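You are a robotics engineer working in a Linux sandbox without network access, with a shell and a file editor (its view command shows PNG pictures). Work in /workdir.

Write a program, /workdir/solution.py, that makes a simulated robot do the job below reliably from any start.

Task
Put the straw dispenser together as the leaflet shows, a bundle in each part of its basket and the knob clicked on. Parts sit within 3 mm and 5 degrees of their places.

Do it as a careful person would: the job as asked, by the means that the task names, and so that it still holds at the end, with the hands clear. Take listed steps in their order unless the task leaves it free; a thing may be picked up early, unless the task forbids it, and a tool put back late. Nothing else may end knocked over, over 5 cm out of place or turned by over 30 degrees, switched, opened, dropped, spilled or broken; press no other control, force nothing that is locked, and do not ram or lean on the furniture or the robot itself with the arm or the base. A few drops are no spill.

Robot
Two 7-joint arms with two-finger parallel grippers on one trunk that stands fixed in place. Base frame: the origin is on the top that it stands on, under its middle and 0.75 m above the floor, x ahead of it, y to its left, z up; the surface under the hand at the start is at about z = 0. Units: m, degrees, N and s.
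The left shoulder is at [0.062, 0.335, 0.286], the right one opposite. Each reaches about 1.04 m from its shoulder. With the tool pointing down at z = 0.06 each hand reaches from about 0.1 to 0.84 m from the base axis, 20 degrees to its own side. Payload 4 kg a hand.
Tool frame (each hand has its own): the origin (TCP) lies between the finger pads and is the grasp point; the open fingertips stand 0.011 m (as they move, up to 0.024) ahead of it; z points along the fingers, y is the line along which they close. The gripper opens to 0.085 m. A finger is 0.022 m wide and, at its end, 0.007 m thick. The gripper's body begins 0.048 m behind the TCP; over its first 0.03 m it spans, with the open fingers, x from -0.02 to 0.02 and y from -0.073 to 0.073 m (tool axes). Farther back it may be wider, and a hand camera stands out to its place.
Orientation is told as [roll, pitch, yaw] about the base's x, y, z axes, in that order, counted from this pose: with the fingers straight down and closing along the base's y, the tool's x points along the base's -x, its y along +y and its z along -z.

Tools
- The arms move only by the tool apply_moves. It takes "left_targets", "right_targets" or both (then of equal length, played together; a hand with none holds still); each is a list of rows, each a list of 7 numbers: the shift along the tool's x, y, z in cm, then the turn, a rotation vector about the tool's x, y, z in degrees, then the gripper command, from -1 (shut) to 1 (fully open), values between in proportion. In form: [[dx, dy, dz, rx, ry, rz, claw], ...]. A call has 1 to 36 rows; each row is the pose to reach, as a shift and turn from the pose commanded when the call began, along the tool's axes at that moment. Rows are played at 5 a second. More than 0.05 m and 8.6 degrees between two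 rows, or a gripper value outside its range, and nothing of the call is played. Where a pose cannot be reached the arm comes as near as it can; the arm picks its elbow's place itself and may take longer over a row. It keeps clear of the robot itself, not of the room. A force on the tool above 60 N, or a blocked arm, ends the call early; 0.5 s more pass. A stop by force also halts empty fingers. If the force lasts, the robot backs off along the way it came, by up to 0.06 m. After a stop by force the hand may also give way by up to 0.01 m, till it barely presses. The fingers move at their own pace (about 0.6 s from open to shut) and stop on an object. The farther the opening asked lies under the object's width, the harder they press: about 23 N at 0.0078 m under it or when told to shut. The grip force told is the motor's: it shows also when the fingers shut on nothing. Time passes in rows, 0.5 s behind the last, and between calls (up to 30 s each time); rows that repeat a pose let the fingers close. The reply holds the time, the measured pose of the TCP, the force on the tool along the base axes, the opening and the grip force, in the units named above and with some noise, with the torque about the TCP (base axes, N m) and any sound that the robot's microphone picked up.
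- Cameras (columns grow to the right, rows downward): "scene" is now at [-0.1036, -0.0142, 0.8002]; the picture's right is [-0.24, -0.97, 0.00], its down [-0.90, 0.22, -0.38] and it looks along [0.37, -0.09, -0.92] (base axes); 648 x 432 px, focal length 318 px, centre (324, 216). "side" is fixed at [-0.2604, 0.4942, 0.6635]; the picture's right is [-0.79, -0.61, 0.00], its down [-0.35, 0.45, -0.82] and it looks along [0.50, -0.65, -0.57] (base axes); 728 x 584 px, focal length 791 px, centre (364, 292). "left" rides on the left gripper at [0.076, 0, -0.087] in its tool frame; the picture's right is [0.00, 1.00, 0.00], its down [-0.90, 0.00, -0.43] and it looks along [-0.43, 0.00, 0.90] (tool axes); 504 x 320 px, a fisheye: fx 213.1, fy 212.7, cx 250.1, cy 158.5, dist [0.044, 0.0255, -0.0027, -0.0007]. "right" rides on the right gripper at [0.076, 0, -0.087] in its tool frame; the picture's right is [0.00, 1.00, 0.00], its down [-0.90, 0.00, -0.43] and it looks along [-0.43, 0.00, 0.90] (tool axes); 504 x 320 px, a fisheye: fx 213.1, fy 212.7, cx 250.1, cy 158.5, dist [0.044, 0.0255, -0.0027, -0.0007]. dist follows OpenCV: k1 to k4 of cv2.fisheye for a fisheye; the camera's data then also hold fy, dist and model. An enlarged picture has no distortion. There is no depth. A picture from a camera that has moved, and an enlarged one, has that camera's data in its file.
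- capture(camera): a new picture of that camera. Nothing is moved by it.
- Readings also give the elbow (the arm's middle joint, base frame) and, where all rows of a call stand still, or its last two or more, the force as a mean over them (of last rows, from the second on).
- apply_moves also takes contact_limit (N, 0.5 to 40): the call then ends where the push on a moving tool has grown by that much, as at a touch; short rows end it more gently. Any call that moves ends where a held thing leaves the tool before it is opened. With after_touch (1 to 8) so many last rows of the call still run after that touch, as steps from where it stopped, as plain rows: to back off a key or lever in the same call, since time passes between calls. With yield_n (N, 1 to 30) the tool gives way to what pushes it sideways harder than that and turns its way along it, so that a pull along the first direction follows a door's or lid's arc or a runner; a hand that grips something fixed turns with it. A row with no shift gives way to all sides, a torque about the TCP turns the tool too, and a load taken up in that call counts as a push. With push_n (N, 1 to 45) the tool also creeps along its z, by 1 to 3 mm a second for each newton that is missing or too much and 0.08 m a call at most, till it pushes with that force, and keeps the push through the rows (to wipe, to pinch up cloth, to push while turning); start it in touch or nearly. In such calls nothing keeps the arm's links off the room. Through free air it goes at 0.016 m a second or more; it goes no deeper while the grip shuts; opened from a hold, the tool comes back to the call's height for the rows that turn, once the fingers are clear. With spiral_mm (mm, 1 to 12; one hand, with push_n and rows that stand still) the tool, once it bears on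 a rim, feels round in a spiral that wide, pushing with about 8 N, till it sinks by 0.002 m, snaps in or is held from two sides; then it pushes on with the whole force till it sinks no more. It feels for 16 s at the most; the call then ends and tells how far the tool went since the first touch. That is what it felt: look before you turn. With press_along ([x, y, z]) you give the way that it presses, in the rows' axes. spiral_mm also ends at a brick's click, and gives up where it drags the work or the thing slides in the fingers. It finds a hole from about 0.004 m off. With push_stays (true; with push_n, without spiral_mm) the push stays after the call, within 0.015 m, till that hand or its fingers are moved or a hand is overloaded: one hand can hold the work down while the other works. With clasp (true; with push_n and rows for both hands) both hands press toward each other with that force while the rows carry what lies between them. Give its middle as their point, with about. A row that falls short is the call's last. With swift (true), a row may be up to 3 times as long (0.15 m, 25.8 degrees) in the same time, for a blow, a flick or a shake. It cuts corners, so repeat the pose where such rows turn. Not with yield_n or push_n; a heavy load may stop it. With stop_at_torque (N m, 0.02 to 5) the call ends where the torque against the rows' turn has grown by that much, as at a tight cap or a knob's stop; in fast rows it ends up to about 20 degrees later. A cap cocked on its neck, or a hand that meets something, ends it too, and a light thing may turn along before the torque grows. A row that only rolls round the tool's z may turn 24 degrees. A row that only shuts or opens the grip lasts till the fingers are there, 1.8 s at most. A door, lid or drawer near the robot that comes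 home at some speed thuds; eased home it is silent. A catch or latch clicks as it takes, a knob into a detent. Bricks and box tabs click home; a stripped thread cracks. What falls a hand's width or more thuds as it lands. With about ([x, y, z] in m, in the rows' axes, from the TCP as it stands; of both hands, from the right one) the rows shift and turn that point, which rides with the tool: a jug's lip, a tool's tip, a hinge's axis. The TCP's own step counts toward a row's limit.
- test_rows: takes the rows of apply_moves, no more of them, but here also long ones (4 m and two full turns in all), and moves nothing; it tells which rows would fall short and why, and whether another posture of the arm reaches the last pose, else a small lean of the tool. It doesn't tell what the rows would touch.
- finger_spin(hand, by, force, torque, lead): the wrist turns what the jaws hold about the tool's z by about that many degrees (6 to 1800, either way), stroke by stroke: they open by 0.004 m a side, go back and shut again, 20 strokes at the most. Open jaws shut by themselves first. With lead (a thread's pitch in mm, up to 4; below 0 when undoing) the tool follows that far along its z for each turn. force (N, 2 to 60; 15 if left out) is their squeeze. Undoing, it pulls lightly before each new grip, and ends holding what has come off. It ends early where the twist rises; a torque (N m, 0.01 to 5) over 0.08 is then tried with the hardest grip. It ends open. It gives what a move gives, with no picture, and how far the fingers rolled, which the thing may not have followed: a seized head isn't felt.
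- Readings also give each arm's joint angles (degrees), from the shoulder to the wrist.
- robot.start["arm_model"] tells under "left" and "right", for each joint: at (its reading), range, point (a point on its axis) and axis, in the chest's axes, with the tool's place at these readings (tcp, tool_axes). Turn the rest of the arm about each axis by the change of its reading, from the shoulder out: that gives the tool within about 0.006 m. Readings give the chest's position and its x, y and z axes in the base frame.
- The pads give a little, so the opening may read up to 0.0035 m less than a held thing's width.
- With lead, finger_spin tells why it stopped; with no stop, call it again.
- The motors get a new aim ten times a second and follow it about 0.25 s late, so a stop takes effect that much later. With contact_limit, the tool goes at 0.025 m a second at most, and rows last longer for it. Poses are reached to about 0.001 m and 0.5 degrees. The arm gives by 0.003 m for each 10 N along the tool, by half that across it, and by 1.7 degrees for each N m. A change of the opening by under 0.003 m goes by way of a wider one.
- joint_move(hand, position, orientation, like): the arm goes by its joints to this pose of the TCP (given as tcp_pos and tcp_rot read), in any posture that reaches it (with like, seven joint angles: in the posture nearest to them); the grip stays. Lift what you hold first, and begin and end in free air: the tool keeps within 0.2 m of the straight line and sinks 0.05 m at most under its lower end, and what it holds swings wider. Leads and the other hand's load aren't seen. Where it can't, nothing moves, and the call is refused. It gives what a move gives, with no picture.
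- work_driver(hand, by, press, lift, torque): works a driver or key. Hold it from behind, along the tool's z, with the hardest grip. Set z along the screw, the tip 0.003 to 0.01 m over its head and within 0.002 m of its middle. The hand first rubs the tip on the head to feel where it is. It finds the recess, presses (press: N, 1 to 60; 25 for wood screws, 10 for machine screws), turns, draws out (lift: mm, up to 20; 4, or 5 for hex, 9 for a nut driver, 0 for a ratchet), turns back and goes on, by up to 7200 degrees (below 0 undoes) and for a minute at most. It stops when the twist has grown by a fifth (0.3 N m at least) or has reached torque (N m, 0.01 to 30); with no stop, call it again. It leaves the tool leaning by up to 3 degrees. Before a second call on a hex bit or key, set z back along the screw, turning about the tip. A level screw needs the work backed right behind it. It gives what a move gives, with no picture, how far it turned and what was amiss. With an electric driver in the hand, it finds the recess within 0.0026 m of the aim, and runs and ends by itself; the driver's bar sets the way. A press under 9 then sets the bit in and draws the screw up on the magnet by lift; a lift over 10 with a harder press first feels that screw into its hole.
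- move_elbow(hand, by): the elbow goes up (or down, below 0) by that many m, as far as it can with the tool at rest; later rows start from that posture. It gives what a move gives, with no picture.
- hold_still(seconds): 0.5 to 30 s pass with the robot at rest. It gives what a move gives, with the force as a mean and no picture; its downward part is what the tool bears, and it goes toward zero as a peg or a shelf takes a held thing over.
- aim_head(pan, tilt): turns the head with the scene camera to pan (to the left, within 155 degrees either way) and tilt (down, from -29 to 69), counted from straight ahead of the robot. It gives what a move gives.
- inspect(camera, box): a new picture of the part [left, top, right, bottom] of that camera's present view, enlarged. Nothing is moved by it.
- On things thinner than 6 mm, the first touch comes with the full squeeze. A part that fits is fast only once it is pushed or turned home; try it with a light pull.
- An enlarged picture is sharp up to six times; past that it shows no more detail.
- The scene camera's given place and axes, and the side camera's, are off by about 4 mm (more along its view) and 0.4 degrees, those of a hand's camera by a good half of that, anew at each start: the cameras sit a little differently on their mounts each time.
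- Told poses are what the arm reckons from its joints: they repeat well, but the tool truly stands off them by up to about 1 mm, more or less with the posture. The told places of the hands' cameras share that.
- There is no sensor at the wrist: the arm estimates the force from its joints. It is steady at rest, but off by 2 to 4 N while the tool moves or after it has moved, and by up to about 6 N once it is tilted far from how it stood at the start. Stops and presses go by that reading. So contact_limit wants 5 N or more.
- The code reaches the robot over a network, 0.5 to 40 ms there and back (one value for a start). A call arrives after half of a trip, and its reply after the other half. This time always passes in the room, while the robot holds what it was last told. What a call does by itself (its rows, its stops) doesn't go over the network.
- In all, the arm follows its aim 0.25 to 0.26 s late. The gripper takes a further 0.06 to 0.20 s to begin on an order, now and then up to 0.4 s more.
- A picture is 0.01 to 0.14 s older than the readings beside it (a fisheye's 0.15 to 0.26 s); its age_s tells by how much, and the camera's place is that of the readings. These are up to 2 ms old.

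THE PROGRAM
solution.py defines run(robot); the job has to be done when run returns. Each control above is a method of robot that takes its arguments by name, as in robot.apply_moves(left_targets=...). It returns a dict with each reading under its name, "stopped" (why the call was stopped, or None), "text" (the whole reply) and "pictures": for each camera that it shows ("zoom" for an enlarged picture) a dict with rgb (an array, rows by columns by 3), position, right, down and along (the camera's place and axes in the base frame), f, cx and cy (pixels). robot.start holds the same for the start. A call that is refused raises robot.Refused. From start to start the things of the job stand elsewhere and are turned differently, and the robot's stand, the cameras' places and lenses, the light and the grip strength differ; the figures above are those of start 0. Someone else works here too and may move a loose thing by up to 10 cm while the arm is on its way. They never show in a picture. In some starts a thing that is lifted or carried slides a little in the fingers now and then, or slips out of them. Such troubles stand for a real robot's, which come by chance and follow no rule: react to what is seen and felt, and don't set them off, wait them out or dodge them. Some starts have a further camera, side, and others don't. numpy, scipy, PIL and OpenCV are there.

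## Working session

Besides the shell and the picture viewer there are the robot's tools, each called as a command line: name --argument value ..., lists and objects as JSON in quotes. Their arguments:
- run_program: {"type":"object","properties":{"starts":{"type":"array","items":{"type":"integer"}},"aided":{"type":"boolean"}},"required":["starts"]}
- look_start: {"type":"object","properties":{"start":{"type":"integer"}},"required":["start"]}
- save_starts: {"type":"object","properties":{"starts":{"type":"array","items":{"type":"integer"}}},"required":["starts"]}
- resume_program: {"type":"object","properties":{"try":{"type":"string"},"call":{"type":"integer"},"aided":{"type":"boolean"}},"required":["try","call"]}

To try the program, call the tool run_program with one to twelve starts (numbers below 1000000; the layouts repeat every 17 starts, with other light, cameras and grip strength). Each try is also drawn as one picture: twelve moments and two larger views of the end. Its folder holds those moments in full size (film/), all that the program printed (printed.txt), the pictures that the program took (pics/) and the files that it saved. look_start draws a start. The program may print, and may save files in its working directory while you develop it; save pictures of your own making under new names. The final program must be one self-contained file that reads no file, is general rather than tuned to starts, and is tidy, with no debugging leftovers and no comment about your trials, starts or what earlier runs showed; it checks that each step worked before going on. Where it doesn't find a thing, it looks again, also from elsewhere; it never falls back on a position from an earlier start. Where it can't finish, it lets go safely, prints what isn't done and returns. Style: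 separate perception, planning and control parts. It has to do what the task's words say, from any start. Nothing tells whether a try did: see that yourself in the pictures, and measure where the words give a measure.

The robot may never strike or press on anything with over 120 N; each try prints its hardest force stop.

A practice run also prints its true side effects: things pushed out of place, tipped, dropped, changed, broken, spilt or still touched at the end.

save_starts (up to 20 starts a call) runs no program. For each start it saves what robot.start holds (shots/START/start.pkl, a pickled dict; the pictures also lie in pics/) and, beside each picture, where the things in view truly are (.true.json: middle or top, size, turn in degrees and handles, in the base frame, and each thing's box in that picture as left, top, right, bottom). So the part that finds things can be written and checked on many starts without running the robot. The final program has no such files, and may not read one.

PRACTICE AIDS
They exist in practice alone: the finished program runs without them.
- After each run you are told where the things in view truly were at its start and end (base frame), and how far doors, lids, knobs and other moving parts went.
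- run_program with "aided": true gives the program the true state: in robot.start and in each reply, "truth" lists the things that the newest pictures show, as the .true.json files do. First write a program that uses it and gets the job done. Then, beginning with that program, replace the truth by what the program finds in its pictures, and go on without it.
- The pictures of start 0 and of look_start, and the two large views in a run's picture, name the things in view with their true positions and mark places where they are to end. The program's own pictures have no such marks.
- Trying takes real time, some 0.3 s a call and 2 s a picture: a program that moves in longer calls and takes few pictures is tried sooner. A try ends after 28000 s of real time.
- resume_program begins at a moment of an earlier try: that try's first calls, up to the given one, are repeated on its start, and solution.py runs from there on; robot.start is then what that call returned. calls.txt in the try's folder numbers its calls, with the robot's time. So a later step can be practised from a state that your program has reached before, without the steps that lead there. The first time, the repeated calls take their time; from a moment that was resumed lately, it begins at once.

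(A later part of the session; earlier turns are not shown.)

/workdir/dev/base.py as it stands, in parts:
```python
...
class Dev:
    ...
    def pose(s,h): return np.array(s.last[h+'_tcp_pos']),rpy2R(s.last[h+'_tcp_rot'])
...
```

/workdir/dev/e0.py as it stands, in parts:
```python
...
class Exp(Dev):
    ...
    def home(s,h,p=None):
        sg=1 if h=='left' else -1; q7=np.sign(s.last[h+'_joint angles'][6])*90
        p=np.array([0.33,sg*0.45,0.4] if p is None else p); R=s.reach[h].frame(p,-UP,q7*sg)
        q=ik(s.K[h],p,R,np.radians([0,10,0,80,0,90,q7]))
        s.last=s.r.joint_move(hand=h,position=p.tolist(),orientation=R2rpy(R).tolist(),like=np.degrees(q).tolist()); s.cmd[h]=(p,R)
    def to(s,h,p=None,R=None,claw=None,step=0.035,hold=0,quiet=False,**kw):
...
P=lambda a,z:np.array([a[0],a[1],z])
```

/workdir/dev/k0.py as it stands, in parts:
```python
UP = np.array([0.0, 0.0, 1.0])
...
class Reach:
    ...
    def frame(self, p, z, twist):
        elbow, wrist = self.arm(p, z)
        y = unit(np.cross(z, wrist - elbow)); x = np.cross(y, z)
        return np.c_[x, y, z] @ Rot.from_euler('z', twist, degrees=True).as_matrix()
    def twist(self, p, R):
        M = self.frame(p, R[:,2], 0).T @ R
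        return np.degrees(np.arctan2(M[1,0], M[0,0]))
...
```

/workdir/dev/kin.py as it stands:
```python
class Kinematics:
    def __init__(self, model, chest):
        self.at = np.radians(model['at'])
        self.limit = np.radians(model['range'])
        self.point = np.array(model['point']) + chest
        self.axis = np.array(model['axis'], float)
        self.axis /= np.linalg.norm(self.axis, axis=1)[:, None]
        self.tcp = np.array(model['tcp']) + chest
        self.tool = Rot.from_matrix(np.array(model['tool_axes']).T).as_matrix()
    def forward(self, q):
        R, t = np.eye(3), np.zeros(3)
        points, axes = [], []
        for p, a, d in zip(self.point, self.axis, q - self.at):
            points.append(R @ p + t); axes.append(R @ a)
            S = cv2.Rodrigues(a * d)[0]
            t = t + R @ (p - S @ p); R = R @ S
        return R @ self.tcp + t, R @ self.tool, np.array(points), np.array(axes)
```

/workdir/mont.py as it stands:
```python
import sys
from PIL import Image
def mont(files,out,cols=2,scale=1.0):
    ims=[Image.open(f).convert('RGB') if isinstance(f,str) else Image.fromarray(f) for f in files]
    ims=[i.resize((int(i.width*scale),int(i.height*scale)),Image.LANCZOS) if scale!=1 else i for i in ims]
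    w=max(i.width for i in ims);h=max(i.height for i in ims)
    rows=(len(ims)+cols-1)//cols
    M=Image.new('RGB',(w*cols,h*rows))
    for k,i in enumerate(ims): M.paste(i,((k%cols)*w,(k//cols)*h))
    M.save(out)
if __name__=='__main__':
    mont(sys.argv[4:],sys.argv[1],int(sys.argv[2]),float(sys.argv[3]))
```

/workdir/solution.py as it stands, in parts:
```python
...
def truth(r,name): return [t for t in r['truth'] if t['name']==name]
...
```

View /workdir/tmp/a.png

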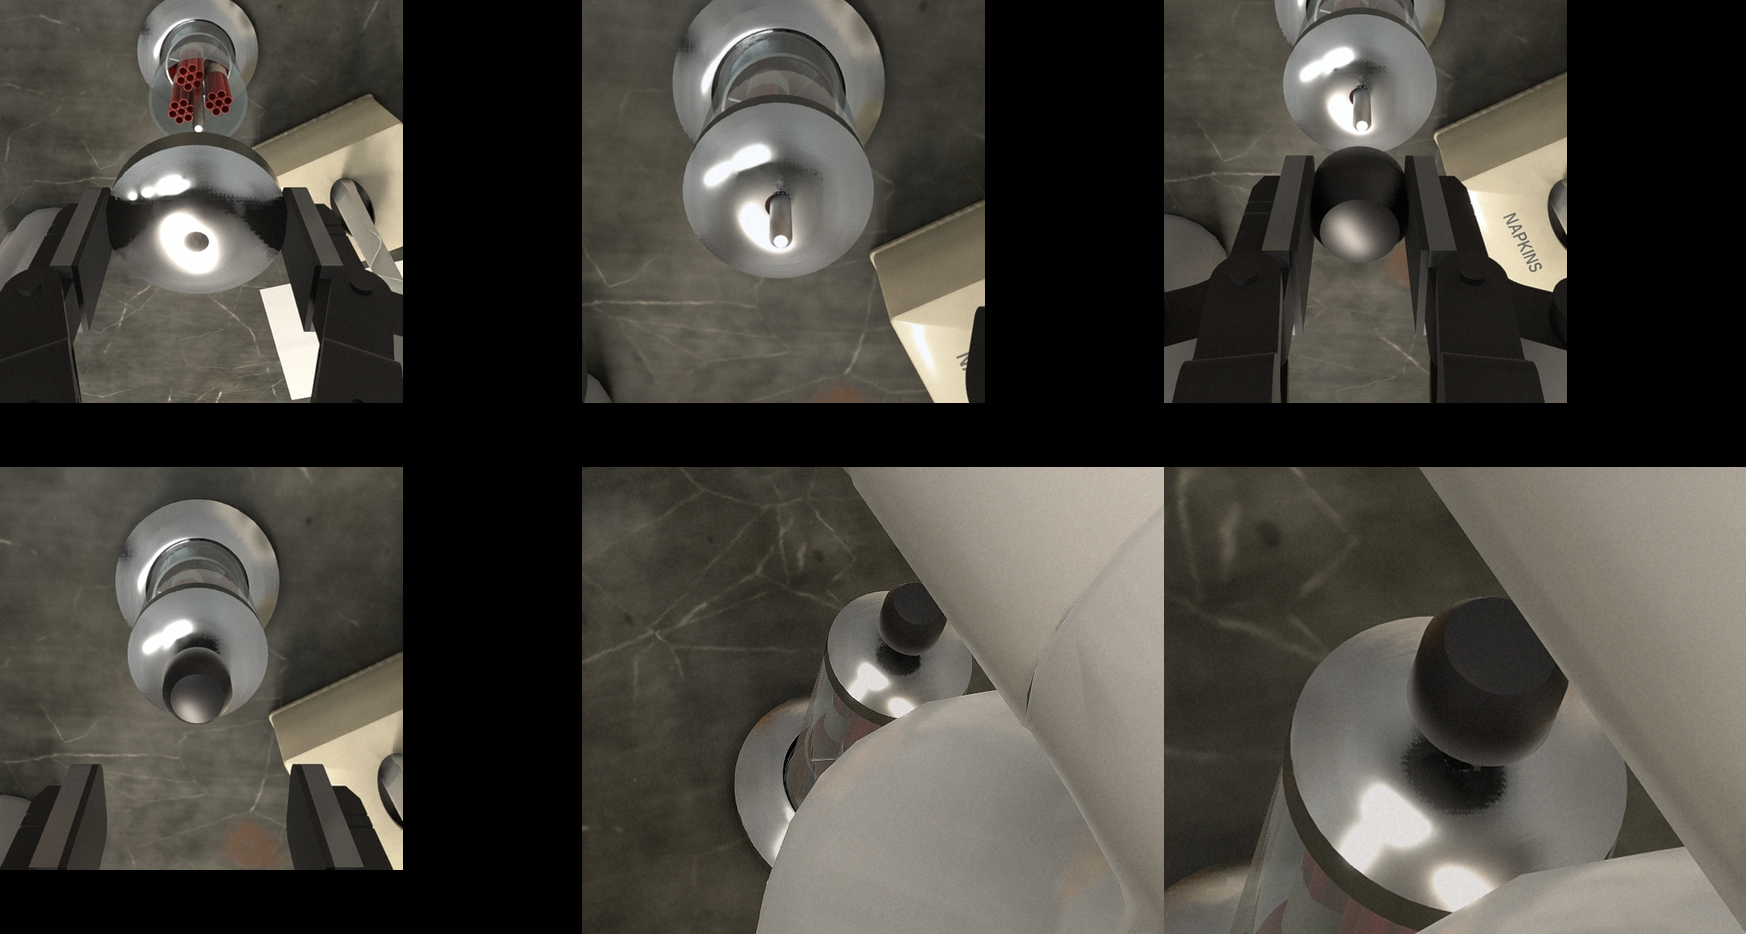

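```bash
cd /workdir
cat dev/base.py dev/kin.py dev/k0.py dev/e0.py - > solution.py <<'E'
def fish(pic,v):
    th=np.arctan2(np.hypot(v[...,0],v[...,1]),v[...,2]);k=pic['dist']
    td=th*(1+k[0]*th**2+k[1]*th**4+k[2]*th**6+k[3]*th**8)
    return np.array([pic['cx'],pic['cy']])+v[...,:2]*(td/np.maximum(1e-9,np.hypot(v[...,0],v[...,1])))[...,None]*pic['f']
def run(robot):
    d=Exp(robot); T=robot.start; out={'truth':T['truth'],'views':[],'start':{k:v for k,v in T.items() if k!='pictures'}}
    import builtins; builtins.print=lambda *a,**k:None
    def keep(tag,cam,r):
        z=r['pictures']['zoom']; out['views'].append(dict(z,tag=tag,cam=cam,tool=d.pose(cam) if cam!='scene' else None,truth=r['truth']))
    for h in ('left','right'):
        p,R=d.pose(h); d.to(h,P(p,max(p[2],0.33)),R)
    d.home('right',[0.25,-0.58,0.4]); d.home('left',[0.27,0.5,0.4])
    robot.aim_head(pan=0,tilt=66); robot.hold_still(seconds=0.5)
    pic=robot.capture(camera='scene')['pictures']['scene']
    for x in (0.36,0.06):
        for y in (0.24,-0.17):
            C=np.array([[x+a,y+b,z] for a in(-0.16,0.16) for b in (-0.21,0.21) for z in (0,0.06)])-pic['position']
            u=pic['cx']+pic['f']*(C@pic['right'])/(C@pic['along']); v=pic['cy']+pic['f']*(C@pic['down'])/(C@pic['along'])
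            keep('survey','scene',robot.inspect(camera='scene',box=[int(u.min()),int(v.min()),int(u.max())+1,int(v.max())+1]))
    for h,sg,park in (('left',1,[0.27,0.5,0.4]),('right',-1,[0.25,-0.58,0.4])):
        c=np.array([0.27,0.17 if sg>0 else -0.08,0.33]); Rc=d.reach[h]
        t0=Rc.twist(*d.cmd[h])
        for tw in np.array([100,0,-100])*np.sign(t0):
            d.to(h,c,Rc.frame(c,-UP,tw),hold=2)
            keep('survey',h,robot.inspect(camera=h,box=[110,0,390,215]))
        d.to(h,park,Rc.frame(np.array(park),-UP,tw))
    pickle.dump(out,open('out.pkl','wb'))
E
```

```text
(no output)
```

run_program --starts '[0,6]' --aided true

```text
start 0: the program ran to its end; ended at 43 s after 26 calls; force stops 0; side effects: none; picture: runs/010_start0/film.png
truly, at the start (base frame, m): dispenser foot middle [0.325, -0.219, 0.011], turned -103.0 degrees; clear straw jar middle [0.389, -0.147, 0.028], turned -176.0 degrees; lift basket middle [0.149, 0.186, 0.076], turned 108.0 degrees; straw bundle middle [0.358, 0.165, 0.059], turned -90.0 degrees; straw bundle middle [0.358, 0.113, 0.059], turned -90.0 degrees; straw bundle middle [0.358, 0.061, 0.059], turned -90.0 degrees; domed lid middle [0.121, -0.032, 0.011], turned 64.0 degrees; lift knob middle [0.252, 0.029, 0.02], turned -2.0 degrees; straw dispenser leaflet middle [0.52, -0.108, 0.133], turned -87.0 degrees; salt shaker middle [0.57, -0.4, 0.044], turned -90.0 degrees; standing paper napkin middle [0.349, -0.44, 0.09], its own corners [[0.348, -0.408, 0.04], [0.353, -0.472, 0.04], [0.355, -0.482, 0.138], [0.342, -0.398, 0.138]], 8% lying open; straw board middle [0.31, 0.065, 0.02], turned -90.0 degrees; full napkin box middle [0.35, -0.44, 0.035], turned -82.0 degrees; pepper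 shaker middle [0.58, -0.47, 0.044], turned -90.0 degrees; boxed napkin stack middle [0.35, -0.44, 0.022]; full napkin box base middle [0.35, -0.44, 0.007], turned -82.0 degrees
truly, at the end (base frame, m): dispenser foot middle [0.325, -0.219, 0.011], turned -103.0 degrees; clear straw jar middle [0.389, -0.147, 0.028], turned -176.0 degrees; lift basket middle [0.149, 0.186, 0.076], turned 108.0 degrees; straw bundle middle [0.358, 0.165, 0.059], turned -90.0 degrees; straw bundle middle [0.358, 0.113, 0.059], turned -90.0 degrees; straw bundle middle [0.358, 0.061, 0.059], turned -90.0 degrees; domed lid middle [0.121, -0.032, 0.011], turned 64.0 degrees; lift knob middle [0.252, 0.029, 0.02], turned -2.0 degrees; standing paper napkin middle [0.349, -0.44, 0.09], its own corners [[0.348, -0.408, 0.04], [0.353, -0.472, 0.04], [0.355, -0.482, 0.138], [0.342, -0.398, 0.138]], 8% lying open; napkin wrapper middle [0.288, 0.538, 0.019]; napkin stack middle [0.285, 0.546, 0.017]; full napkin box middle [0.35, -0.44, 0.035], turned -82.0 degrees; boxed napkin stack middle [0.35, -0.44, 0.022]; open paper napkin middle [0.34, -0.68, 0.001], its own corners [[0.243, -0.568, 0.0], [0.228, -0.777, 0.0], [0.437, -0.792, 0.0], [0.452, -0.583, 0.0]], 100% lying open; full napkin box base middle [0.35, -0.44, 0.007], turned -82.0 degrees; spray bottle trigger middle [0.602, -0.795, 0.225], turned to -0.0 degrees (shut 0.0, open 20.0)
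truly, parts that move: spray bottle trigger turns from 0 (shut) to 20 (open) degrees: -0 at the start, -0 to -0 on the way, -0 at the end

start 6: the program ran to its end; ended at 43 s after 26 calls; force stops 0; side effects: none; picture: runs/010_start6/film.png
truly, at the start (base frame, m): dispenser foot middle [0.183, -0.117, 0.011], turned 5.0 degrees; clear straw jar middle [0.195, 0.025, 0.067], turned 178.0 degrees; lift basket middle [-0.001, -0.101, 0.076], turned 90.0 degrees; straw bundle middle [0.222, 0.202, 0.059], turned -90.0 degrees; straw bundle middle [0.222, 0.15, 0.059], turned -90.0 degrees; straw bundle middle [0.222, 0.098, 0.059], turned -90.0 degrees; domed lid middle [0.025, 0.147, 0.011], turned 140.0 degrees; lift knob middle [0.134, 0.235, 0.02], turned -106.0 degrees; salt shaker middle [0.42, -0.35, 0.044], turned -90.0 degrees; straw dispenser leaflet middle [0.386, -0.069, 0.133], turned -89.0 degrees; pepper shaker middle [0.43, -0.42, 0.044], turned -90.0 degrees; napkin box middle [0.476, 0.311, 0.03], turned -108.0 degrees; standing paper napkin middle [0.199, -0.39, 0.09], its own corners [[0.198, -0.358, 0.04], [0.203, -0.422, 0.04], [0.205, -0.432, 0.138], [0.192, -0.348, 0.138]], 8% lying open; straw board middle [0.174, 0.102, 0.02], turned -90.0 degrees; napkin box base middle [0.327, 0.365, 0.007], turned -101.0 degrees; full napkin box middle [0.2, -0.39, 0.035], turned -82.0 degrees
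truly, at the end (base frame, m): dispenser foot middle [0.183, -0.117, 0.011], turned 5.0 degrees; clear straw jar middle [0.195, 0.025, 0.067], turned 178.0 degrees; lift basket middle [-0.001, -0.101, 0.076], turned 90.0 degrees; straw bundle middle [0.222, 0.202, 0.059], turned -90.0 degrees; straw bundle middle [0.222, 0.15, 0.059], turned -90.0 degrees; straw bundle middle [0.222, 0.098, 0.059], turned -90.0 degrees; domed lid middle [0.025, 0.147, 0.011], turned 140.0 degrees; lift knob middle [0.134, 0.235, 0.02], turned -106.0 degrees; spray bottle trigger middle [0.452, -0.745, 0.225], turned to -0.0 degrees (shut 0.0, open 20.0); standing paper napkin middle [0.199, -0.39, 0.09], its own corners [[0.198, -0.358, 0.04], [0.203, -0.422, 0.04], [0.205, -0.432, 0.138], [0.192, -0.348, 0.138]], 8% lying open; spray bottle middle [0.44, -0.71, 0.135], turned 110.0 degrees; open paper napkin middle [0.19, -0.63, 0.001], its own corners [[0.093, -0.518, 0.0], [0.078, -0.727, 0.0], [0.287, -0.742, 0.0], [0.302, -0.533, 0.0]], 100% lying open; full napkin box middle [0.2, -0.39, 0.035], turned -82.0 degrees; napkin wrapper middle [0.138, 0.588, 0.019]; sponge middle [0.41, -0.56, 0.016]; napkin box base middle [0.327, 0.365, 0.007], turned -101.0 degrees
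truly, parts that move: spray bottle trigger turns from 0 (shut) to 20 (open) degrees: -0 at the start, -0 to -0 on the way, -0 at the end
```

```bash
cd /workdir; R=$(ls -d runs/* | tail -2 | head -1); python3 mont.py tmp/a.png 4 0.72 $R/pics/*zoom.png; cat $R/pics/*zoom.json | grep -o '"f": [0-9.]*, "cx": [-0-9.]*, "cy": [-0-9.]*'
```

```text
"f": 1206.3, "cx": 682.1, "cy": 350.5
"f": 1220.6, "cx": 65.2, "cy": 352.1
"f": 989.4, "cx": 670.5, "cy": -9.3
"f": 989.4, "cx": 75.4, "cy": -9.3
"f": 278.1, "cx": 252.1, "cy": 351.6
"f": 278.1, "cx": 252.1, "cy": 351.6
"f": 278.1, "cx": 252.1, "cy": 351.6
"f": 278.1, "cx": 252.1, "cy": 351.6
"f": 278.1, "cx": 252.1, "cy": 351.6
"f": 278.1, "cx": 252.1, "cy": 351.6
```

View /workdir/tmp/a.png

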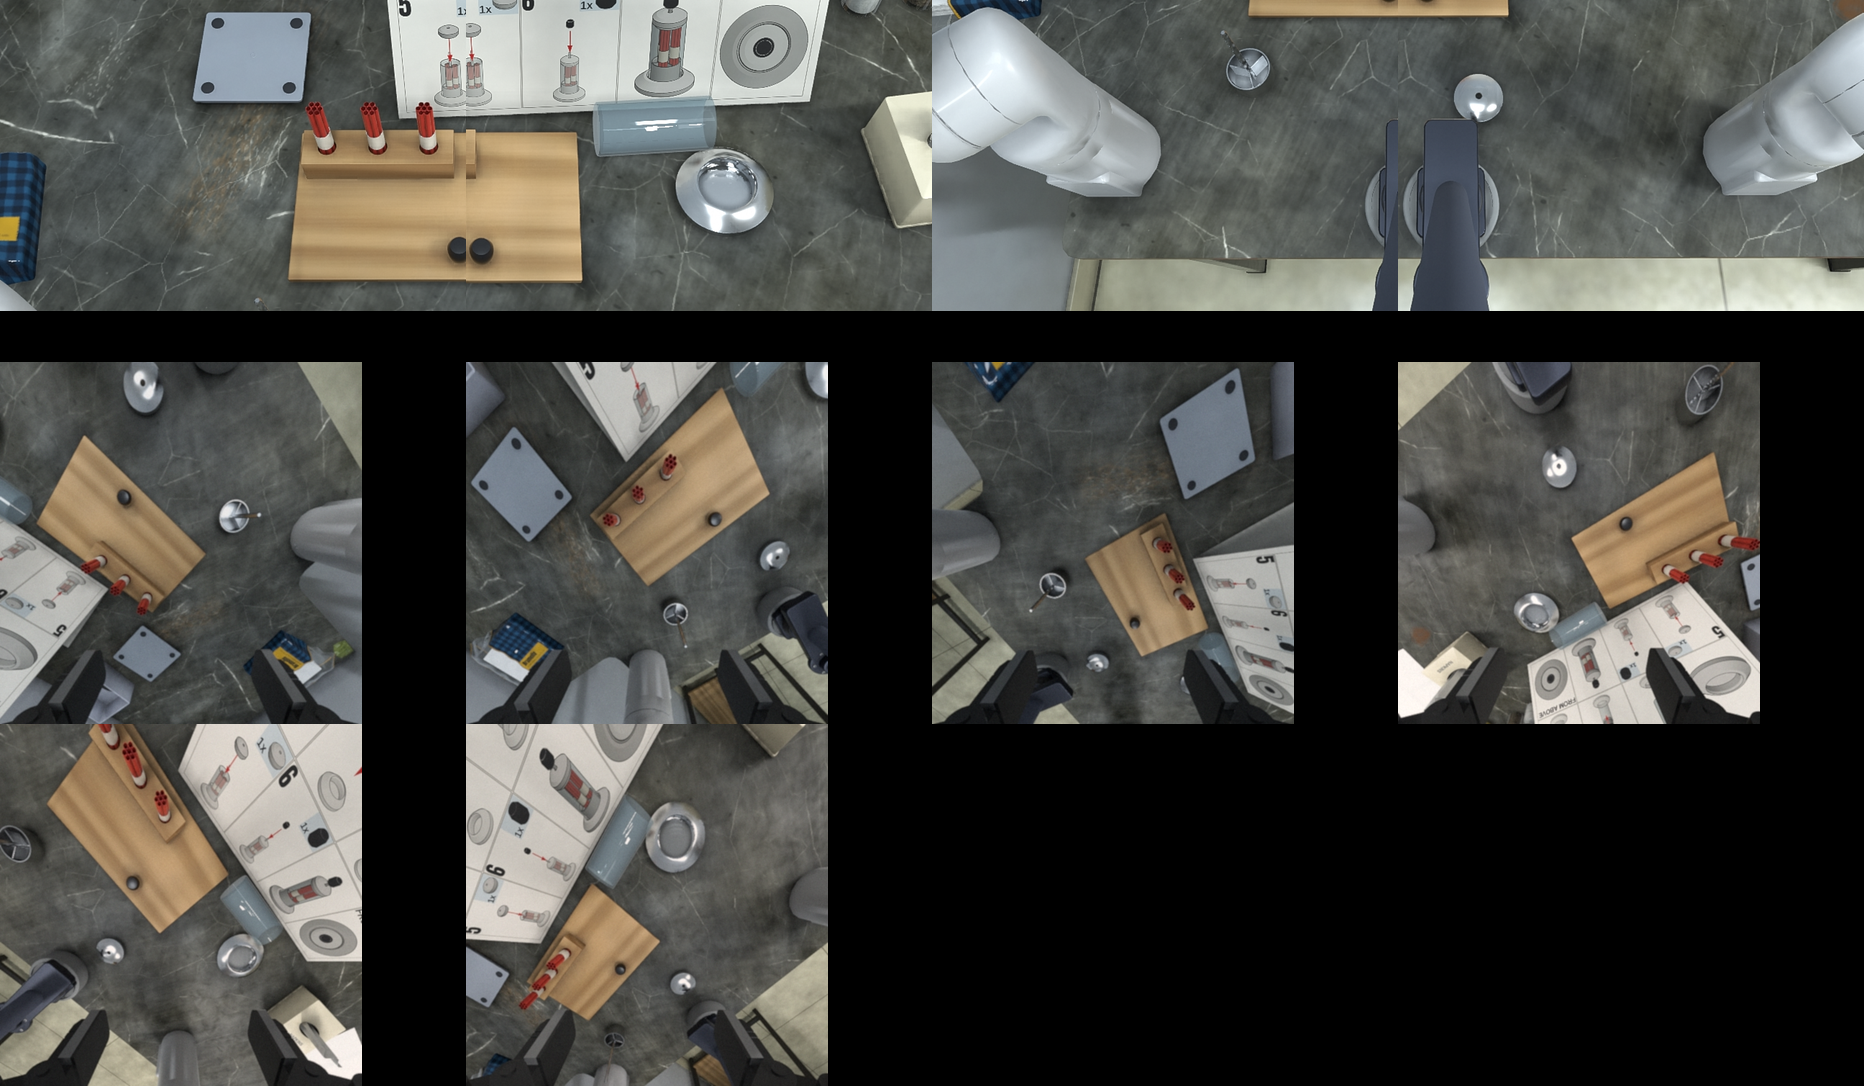

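```bash
cd /workdir; python3 - <<'E'
s=open('solution.py').read()
s=s.replace("""        d.to(h,park,Rc.frame(np.array(park),-UP,tw))
""","""        c=P(c,0.21)
        for tw in (tw,tw-np.sign(tw)*180):
            d.to(h,c,Rc.frame(c,-UP,tw),hold=2)
            keep('survey',h,robot.inspect(camera=h,box=[130,0,370,195]))
        def close(name,X,half):
            p,R=d.pose(h); o=p+R@[0.076,0,-0.087]; A=np.array([[0,1,0],[-0.9036,0,-0.4285],[-0.4285,0,0.9036]])@R.T
            v=A@(X-o); u=fish(T['pictures'][h],v); k=half/np.linalg.norm(v)*213
            keep(name,h,robot.inspect(camera=h,box=[int(max(0,u[0]-k)),int(max(0,u[1]-k)),int(min(504,u[0]+k)),int(min(320,u[1]+k))]))
        for t in T['truth']:
            n=t['name'].split()[-1]; X=np.array(t['centre'])
            if n not in('foot','jar','basket','lid','knob','bundle') or (X[1]>0.03)!=(h=='left') or (n=='bundle' and abs(X[1]-np.median([b['centre'][1] for b in truth(T,'straw bundle')]))>0.01): continue
            if np.hypot(*X[:2])<0.12 or np.hypot(*(X-Rc.shoulder)[:2])<0.17: continue
            half={'foot':0.07,'jar':0.085,'basket':0.08,'lid':0.045,'knob':0.035,'bundle':0.06}[n]
            z=0.22 if n=='basket' else 0.19
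            d.to(h,P(d.cmd[h][0],0.3))
            for tw in (-90,90):
                R=Rc.frame(P(X,z),-UP,tw)
                for off in ((-0.076,0) if tw<0 else (0.0,0.03)):
                    q=P(X,z+(0.03 if X[0]>0.4 else 0))+R[:,0]*off; d.to(h,q,R,hold=2); d.cmd[h]=d.cmd[h] if np.linalg.norm(d.pose(h)[0]-q)<0.002 else d.pose(h); close(n,X,half)
        d.to(h,P(d.cmd[h][0],0.33))
        d.to(h,park,Rc.frame(np.array(park),-UP,0))
""")
open('solution.py','w').write(s)
E
```

```text
(no output)
```

run_program --starts '[17,7,12,15]' --aided true

```text
start 17: the program ran to its end; ended at 158 s after 104 calls; force stops 0; side effects: none; picture: runs/011_start17/film.png
truly, at the start (base frame, m): dispenser foot middle [0.325, -0.219, 0.011], turned -103.0 degrees; clear straw jar middle [0.389, -0.147, 0.028], turned -176.0 degrees; lift basket middle [0.149, 0.186, 0.076], turned 108.0 degrees; straw bundle middle [0.358, 0.165, 0.059], turned -90.0 degrees; straw bundle middle [0.358, 0.113, 0.059], turned -90.0 degrees; straw bundle middle [0.358, 0.061, 0.059], turned -90.0 degrees; domed lid middle [0.121, -0.032, 0.011], turned 64.0 degrees; lift knob middle [0.252, 0.029, 0.02], turned -2.0 degrees; straw board middle [0.31, 0.065, 0.02], turned -90.0 degrees; straw dispenser leaflet middle [0.52, -0.108, 0.133], turned -87.0 degrees; napkin box base middle [0.492, 0.262, 0.007], turned -90.0 degrees; standing paper napkin middle [0.349, -0.44, 0.09], its own corners [[0.348, -0.408, 0.04], [0.353, -0.472, 0.04], [0.355, -0.482, 0.138], [0.342, -0.398, 0.138]], 8% lying open; salt shaker middle [0.57, -0.4, 0.044], turned -90.0 degrees; full napkin box middle [0.35, -0.44, 0.035], turned -82.0 degrees; napkin box middle [0.649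, 0.237, 0.03], turned -97.0 degrees; boxed napkin stack middle [0.35, -0.44, 0.022]
truly, at the end (base frame, m): dispenser foot middle [0.325, -0.219, 0.011], turned -103.0 degrees; clear straw jar middle [0.389, -0.147, 0.028], turned -176.0 degrees; lift basket middle [0.149, 0.186, 0.076], turned 108.0 degrees; straw bundle middle [0.358, 0.165, 0.059], turned -90.0 degrees; straw bundle middle [0.358, 0.113, 0.059], turned -90.0 degrees; straw bundle middle [0.358, 0.061, 0.059], turned -90.0 degrees; domed lid middle [0.121, -0.032, 0.011], turned 64.0 degrees; lift knob middle [0.252, 0.029, 0.02], turned -2.0 degrees; standing paper napkin middle [0.349, -0.44, 0.09], its own corners [[0.348, -0.408, 0.04], [0.353, -0.472, 0.04], [0.355, -0.482, 0.138], [0.342, -0.398, 0.138]], 8% lying open; napkin wrapper middle [0.288, 0.538, 0.019]; napkin stack middle [0.285, 0.546, 0.017]; full napkin box middle [0.35, -0.44, 0.035], turned -82.0 degrees; boxed napkin stack middle [0.35, -0.44, 0.022]; open paper napkin middle [0.34, -0.68, 0.001], its own corners [[0.243, -0.568, 0.0], [0.228, -0.777, 0.0], [0.437, -0.792, 0.0], [0.452, -0.583, 0.0]], 100% lying open; full napkin box base middle [0.35, -0.44, 0.007], turned -82.0 degrees; spray bottle trigger middle [0.602, -0.795, 0.225], turned to -0.0 degrees (shut 0.0, open 20.0)
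truly, parts that move: spray bottle trigger turns from 0 (shut) to 20 (open) degrees: -0 at the start, -0 to -0 on the way, -0 at the end

start 7: the program ran to its end; ended at 159 s after 104 calls; force stops 0; side effects: none; picture: runs/011_start7/film.png
truly, at the start (base frame, m): dispenser foot middle [0.29, -0.215, 0.011], turned -160.0 degrees; clear straw jar middle [0.301, 0.287, 0.063], turned -7.0 degrees; lift basket middle [0.291, -0.093, 0.076], turned 0.0 degrees; straw bundle middle [0.307, 0.22, 0.059], turned -95.0 degrees; straw bundle middle [0.302, 0.168, 0.059], turned -95.0 degrees; straw bundle middle [0.298, 0.117, 0.059], turned -95.0 degrees; domed lid middle [0.214, 0.196, 0.019], turned 7.0 degrees; lift knob middle [0.365, 0.197, 0.012], turned 90.0 degrees; straw dispenser leaflet middle [0.502, -0.024, 0.133], turned -90.0 degrees; salt shaker middle [0.52, -0.35, 0.044], turned -90.0 degrees; straw board middle [0.25, 0.125, 0.02], turned -95.0 degrees; standing paper napkin middle [0.299, -0.39, 0.09], its own corners [[0.298, -0.358, 0.04], [0.303, -0.422, 0.04], [0.305, -0.432, 0.138], [0.292, -0.348, 0.138]], 8% lying open; pepper shaker middle [0.53, -0.42, 0.044], turned -90.0 degrees; napkin box middle [0.591, 0.293, 0.03], turned -115.0 degrees; napkin box base middle [0.45, 0.366, 0.007], turned -108.0 degrees; full napkin box middle [0.3, -0.39, 0.035], turned -82.0 degrees
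truly, at the end (base frame, m): dispenser foot middle [0.29, -0.215, 0.011], turned -160.0 degrees; clear straw jar middle [0.301, 0.287, 0.063], turned -7.0 degrees; lift basket middle [0.291, -0.093, 0.076], turned 0.0 degrees; straw bundle middle [0.307, 0.22, 0.059], turned -95.0 degrees; straw bundle middle [0.302, 0.168, 0.059], turned -95.0 degrees; straw bundle middle [0.298, 0.117, 0.059], turned -95.0 degrees; domed lid middle [0.214, 0.196, 0.019], turned 7.0 degrees; lift knob middle [0.365, 0.197, 0.012], turned 90.0 degrees; standing paper napkin middle [0.299, -0.39, 0.09], its own corners [[0.298, -0.358, 0.04], [0.303, -0.422, 0.04], [0.305, -0.432, 0.138], [0.292, -0.348, 0.138]], 8% lying open; spray bottle trigger middle [0.552, -0.745, 0.225], turned to -0.0 degrees (shut 0.0, open 20.0); napkin wrapper middle [0.238, 0.588, 0.019]; napkin stack middle [0.235, 0.596, 0.017]; open paper napkin middle [0.29, -0.63, 0.001], its own corners [[0.193, -0.518, 0.0], [0.178, -0.727, 0.0], [0.387, -0.742, 0.0], [0.402, -0.533, 0.0]], 100% lying open; full napkin box middle [0.3, -0.39, 0.035], turned -82.0 degrees; boxed napkin stack middle [0.3, -0.39, 0.022]; spray bottle middle [0.54, -0.71, 0.135], turned 110.0 degrees
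truly, parts that move: spray bottle trigger turns from 0 (shut) to 20 (open) degrees: -0 at the start, -0 to -0 on the way, -0 at the end

start 12: the program ran to its end; ended at 140 s after 93 calls; force stops 0; side effects: none; picture: runs/011_start12/film.png
truly, at the start (base frame, m): dispenser foot middle [0.207, -0.071, 0.011], turned 176.0 degrees; clear straw jar middle [0.334, -0.091, 0.059], turned -25.0 degrees; lift basket middle [0.071, 0.086, 0.076], turned -128.0 degrees; straw bundle middle [0.376, 0.262, 0.059], turned -93.0 degrees; straw bundle middle [0.374, 0.21, 0.059], turned -93.0 degrees; straw bundle middle [0.371, 0.158, 0.059], turned -93.0 degrees; domed lid middle [0.373, 0.042, 0.019], turned 6.0 degrees; lift knob middle [0.205, 0.058, 0.013], turned 26.0 degrees; straw dispenser leaflet middle [0.541, 0.033, 0.133], turned -88.0 degrees; napkin box base middle [0.489, 0.404, 0.007], turned -98.0 degrees; straw board middle [0.324, 0.164, 0.02], turned -93.0 degrees; napkin box middle [0.641, 0.358, 0.03], turned -105.0 degrees; standing paper napkin middle [0.349, -0.34, 0.09], its own corners [[0.348, -0.308, 0.04], [0.353, -0.372, 0.04], [0.355, -0.382, 0.138], [0.342, -0.298, 0.138]], 8% lying open; salt shaker middle [0.57, -0.3, 0.044], turned -90.0 degrees; full napkin box middle [0.35, -0.34, 0.035], turned -82.0 degrees; boxed napkin stack middle [0.35, -0.34, 0.022]
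truly, at the end (base frame, m): dispenser foot middle [0.207, -0.071, 0.011], turned 176.0 degrees; clear straw jar middle [0.334, -0.091, 0.059], turned -25.0 degrees; lift basket middle [0.071, 0.086, 0.076], turned -128.0 degrees; straw bundle middle [0.376, 0.262, 0.059], turned -93.0 degrees; straw bundle middle [0.374, 0.21, 0.059], turned -93.0 degrees; straw bundle middle [0.371, 0.158, 0.059], turned -93.0 degrees; domed lid middle [0.373, 0.042, 0.019], turned 6.0 degrees; lift knob middle [0.205, 0.058, 0.013], turned 26.0 degrees; standing paper napkin middle [0.349, -0.34, 0.09], its own corners [[0.348, -0.308, 0.04], [0.353, -0.372, 0.04], [0.355, -0.382, 0.138], [0.342, -0.298, 0.138]], 8% lying open; napkin wrapper middle [0.288, 0.638, 0.019]; open paper napkin middle [0.34, -0.58, 0.001], its own corners [[0.243, -0.468, 0.0], [0.228, -0.677, 0.0], [0.437, -0.692, 0.0], [0.452, -0.483, 0.0]], 100% lying open; spray bottle trigger middle [0.602, -0.695, 0.225], turned to -0.0 degrees (shut 0.0, open 20.0); napkin stack middle [0.285, 0.646, 0.017]; full napkin box middle [0.35, -0.34, 0.035], turned -82.0 degrees
truly, parts that move: spray bottle trigger turns from 0 (shut) to 20 (open) degrees: -0 at the start, -0 to -0 on the way, -0 at the end

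start 15: the program ran to its end; ended at 159 s after 104 calls; force stops 0; side effects: none; picture: runs/011_start15/film.png
truly, at the start (base frame, m): dispenser foot middle [0.241, -0.272, 0.011], turned 142.0 degrees; clear straw jar middle [0.159, -0.119, 0.059], turned -3.0 degrees; lift basket middle [0.306, 0.228, 0.079], turned -91.0 degrees; straw bundle middle [0.3, 0.163, 0.059], turned -95.0 degrees; straw bundle middle [0.295, 0.111, 0.059], turned -95.0 degrees; straw bundle middle [0.29, 0.06, 0.059], turned -95.0 degrees; domed lid middle [0.19, -0.029, 0.019], turned 119.0 degrees; lift knob middle [0.335, -0.138, 0.012], turned 145.0 degrees; straw dispenser leaflet middle [0.513, -0.101, 0.133], turned -93.0 degrees; salt shaker middle [0.52, -0.4, 0.044], turned -90.0 degrees; standing paper napkin middle [0.299, -0.44, 0.09], its own corners [[0.298, -0.408, 0.04], [0.303, -0.472, 0.04], [0.305, -0.482, 0.138], [0.292, -0.398, 0.138]], 8% lying open; straw board middle [0.243, 0.068, 0.02], turned -95.0 degrees; pepper shaker middle [0.53, -0.47, 0.044], turned -90.0 degrees; full napkin box middle [0.3, -0.44, 0.035], turned -82.0 degrees; boxed napkin stack middle [0.3, -0.44, 0.022]; full napkin box base middle [0.3, -0.44, 0.007], turned -82.0 degrees
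truly, at the end (base frame, m): dispenser foot middle [0.241, -0.272, 0.011], turned 142.0 degrees; clear straw jar middle [0.159, -0.119, 0.059], turned -3.0 degrees; lift basket middle [0.306, 0.228, 0.079], turned -91.0 degrees; straw bundle middle [0.3, 0.163, 0.059], turned -95.0 degrees; straw bundle middle [0.295, 0.111, 0.059], turned -95.0 degrees; straw bundle middle [0.29, 0.06, 0.059], turned -95.0 degrees; domed lid middle [0.19, -0.029, 0.019], turned 119.0 degrees; lift knob middle [0.335, -0.138, 0.012], turned 145.0 degrees; standing paper napkin middle [0.299, -0.44, 0.09], its own corners [[0.298, -0.408, 0.04], [0.303, -0.472, 0.04], [0.305, -0.482, 0.138], [0.292, -0.398, 0.138]], 8% lying open; full napkin box middle [0.3, -0.44, 0.035], turned -82.0 degrees; napkin wrapper middle [0.238, 0.538, 0.019]; napkin stack middle [0.235, 0.546, 0.017]; boxed napkin stack middle [0.3, -0.44, 0.022]; spray bottle trigger middle [0.552, -0.795, 0.225], turned to -0.0 degrees (shut 0.0, open 20.0); open paper napkin middle [0.29, -0.68, 0.001], its own corners [[0.193, -0.568, 0.0], [0.178, -0.777, 0.0], [0.387, -0.792, 0.0], [0.402, -0.583, 0.0]], 100% lying open; full napkin box base middle [0.3, -0.44, 0.007], turned -82.0 degrees
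truly, parts that move: spray bottle trigger turns from 0 (shut) to 20 (open) degrees: -0 at the start, -0 to -0 on the way, -0 at the end
```

```bash
cd /workdir; cp solution.py dev/collect.py
python3 - <<'E'
import pickle,sys
sys.path.insert(0,'.')
from mont import mont
ims=[]
for s,tag in((17,'jar'),(7,'knob'),(12,'knob')):
    o=pickle.load(open(f'runs/011_start{s}/out.pkl','rb'))
    ims+=[v['rgb'] for v in o['views'] if v['tag']==tag]
mont(ims,'tmp/a.png',4,0.85)
E
```

```text
(no output)
```

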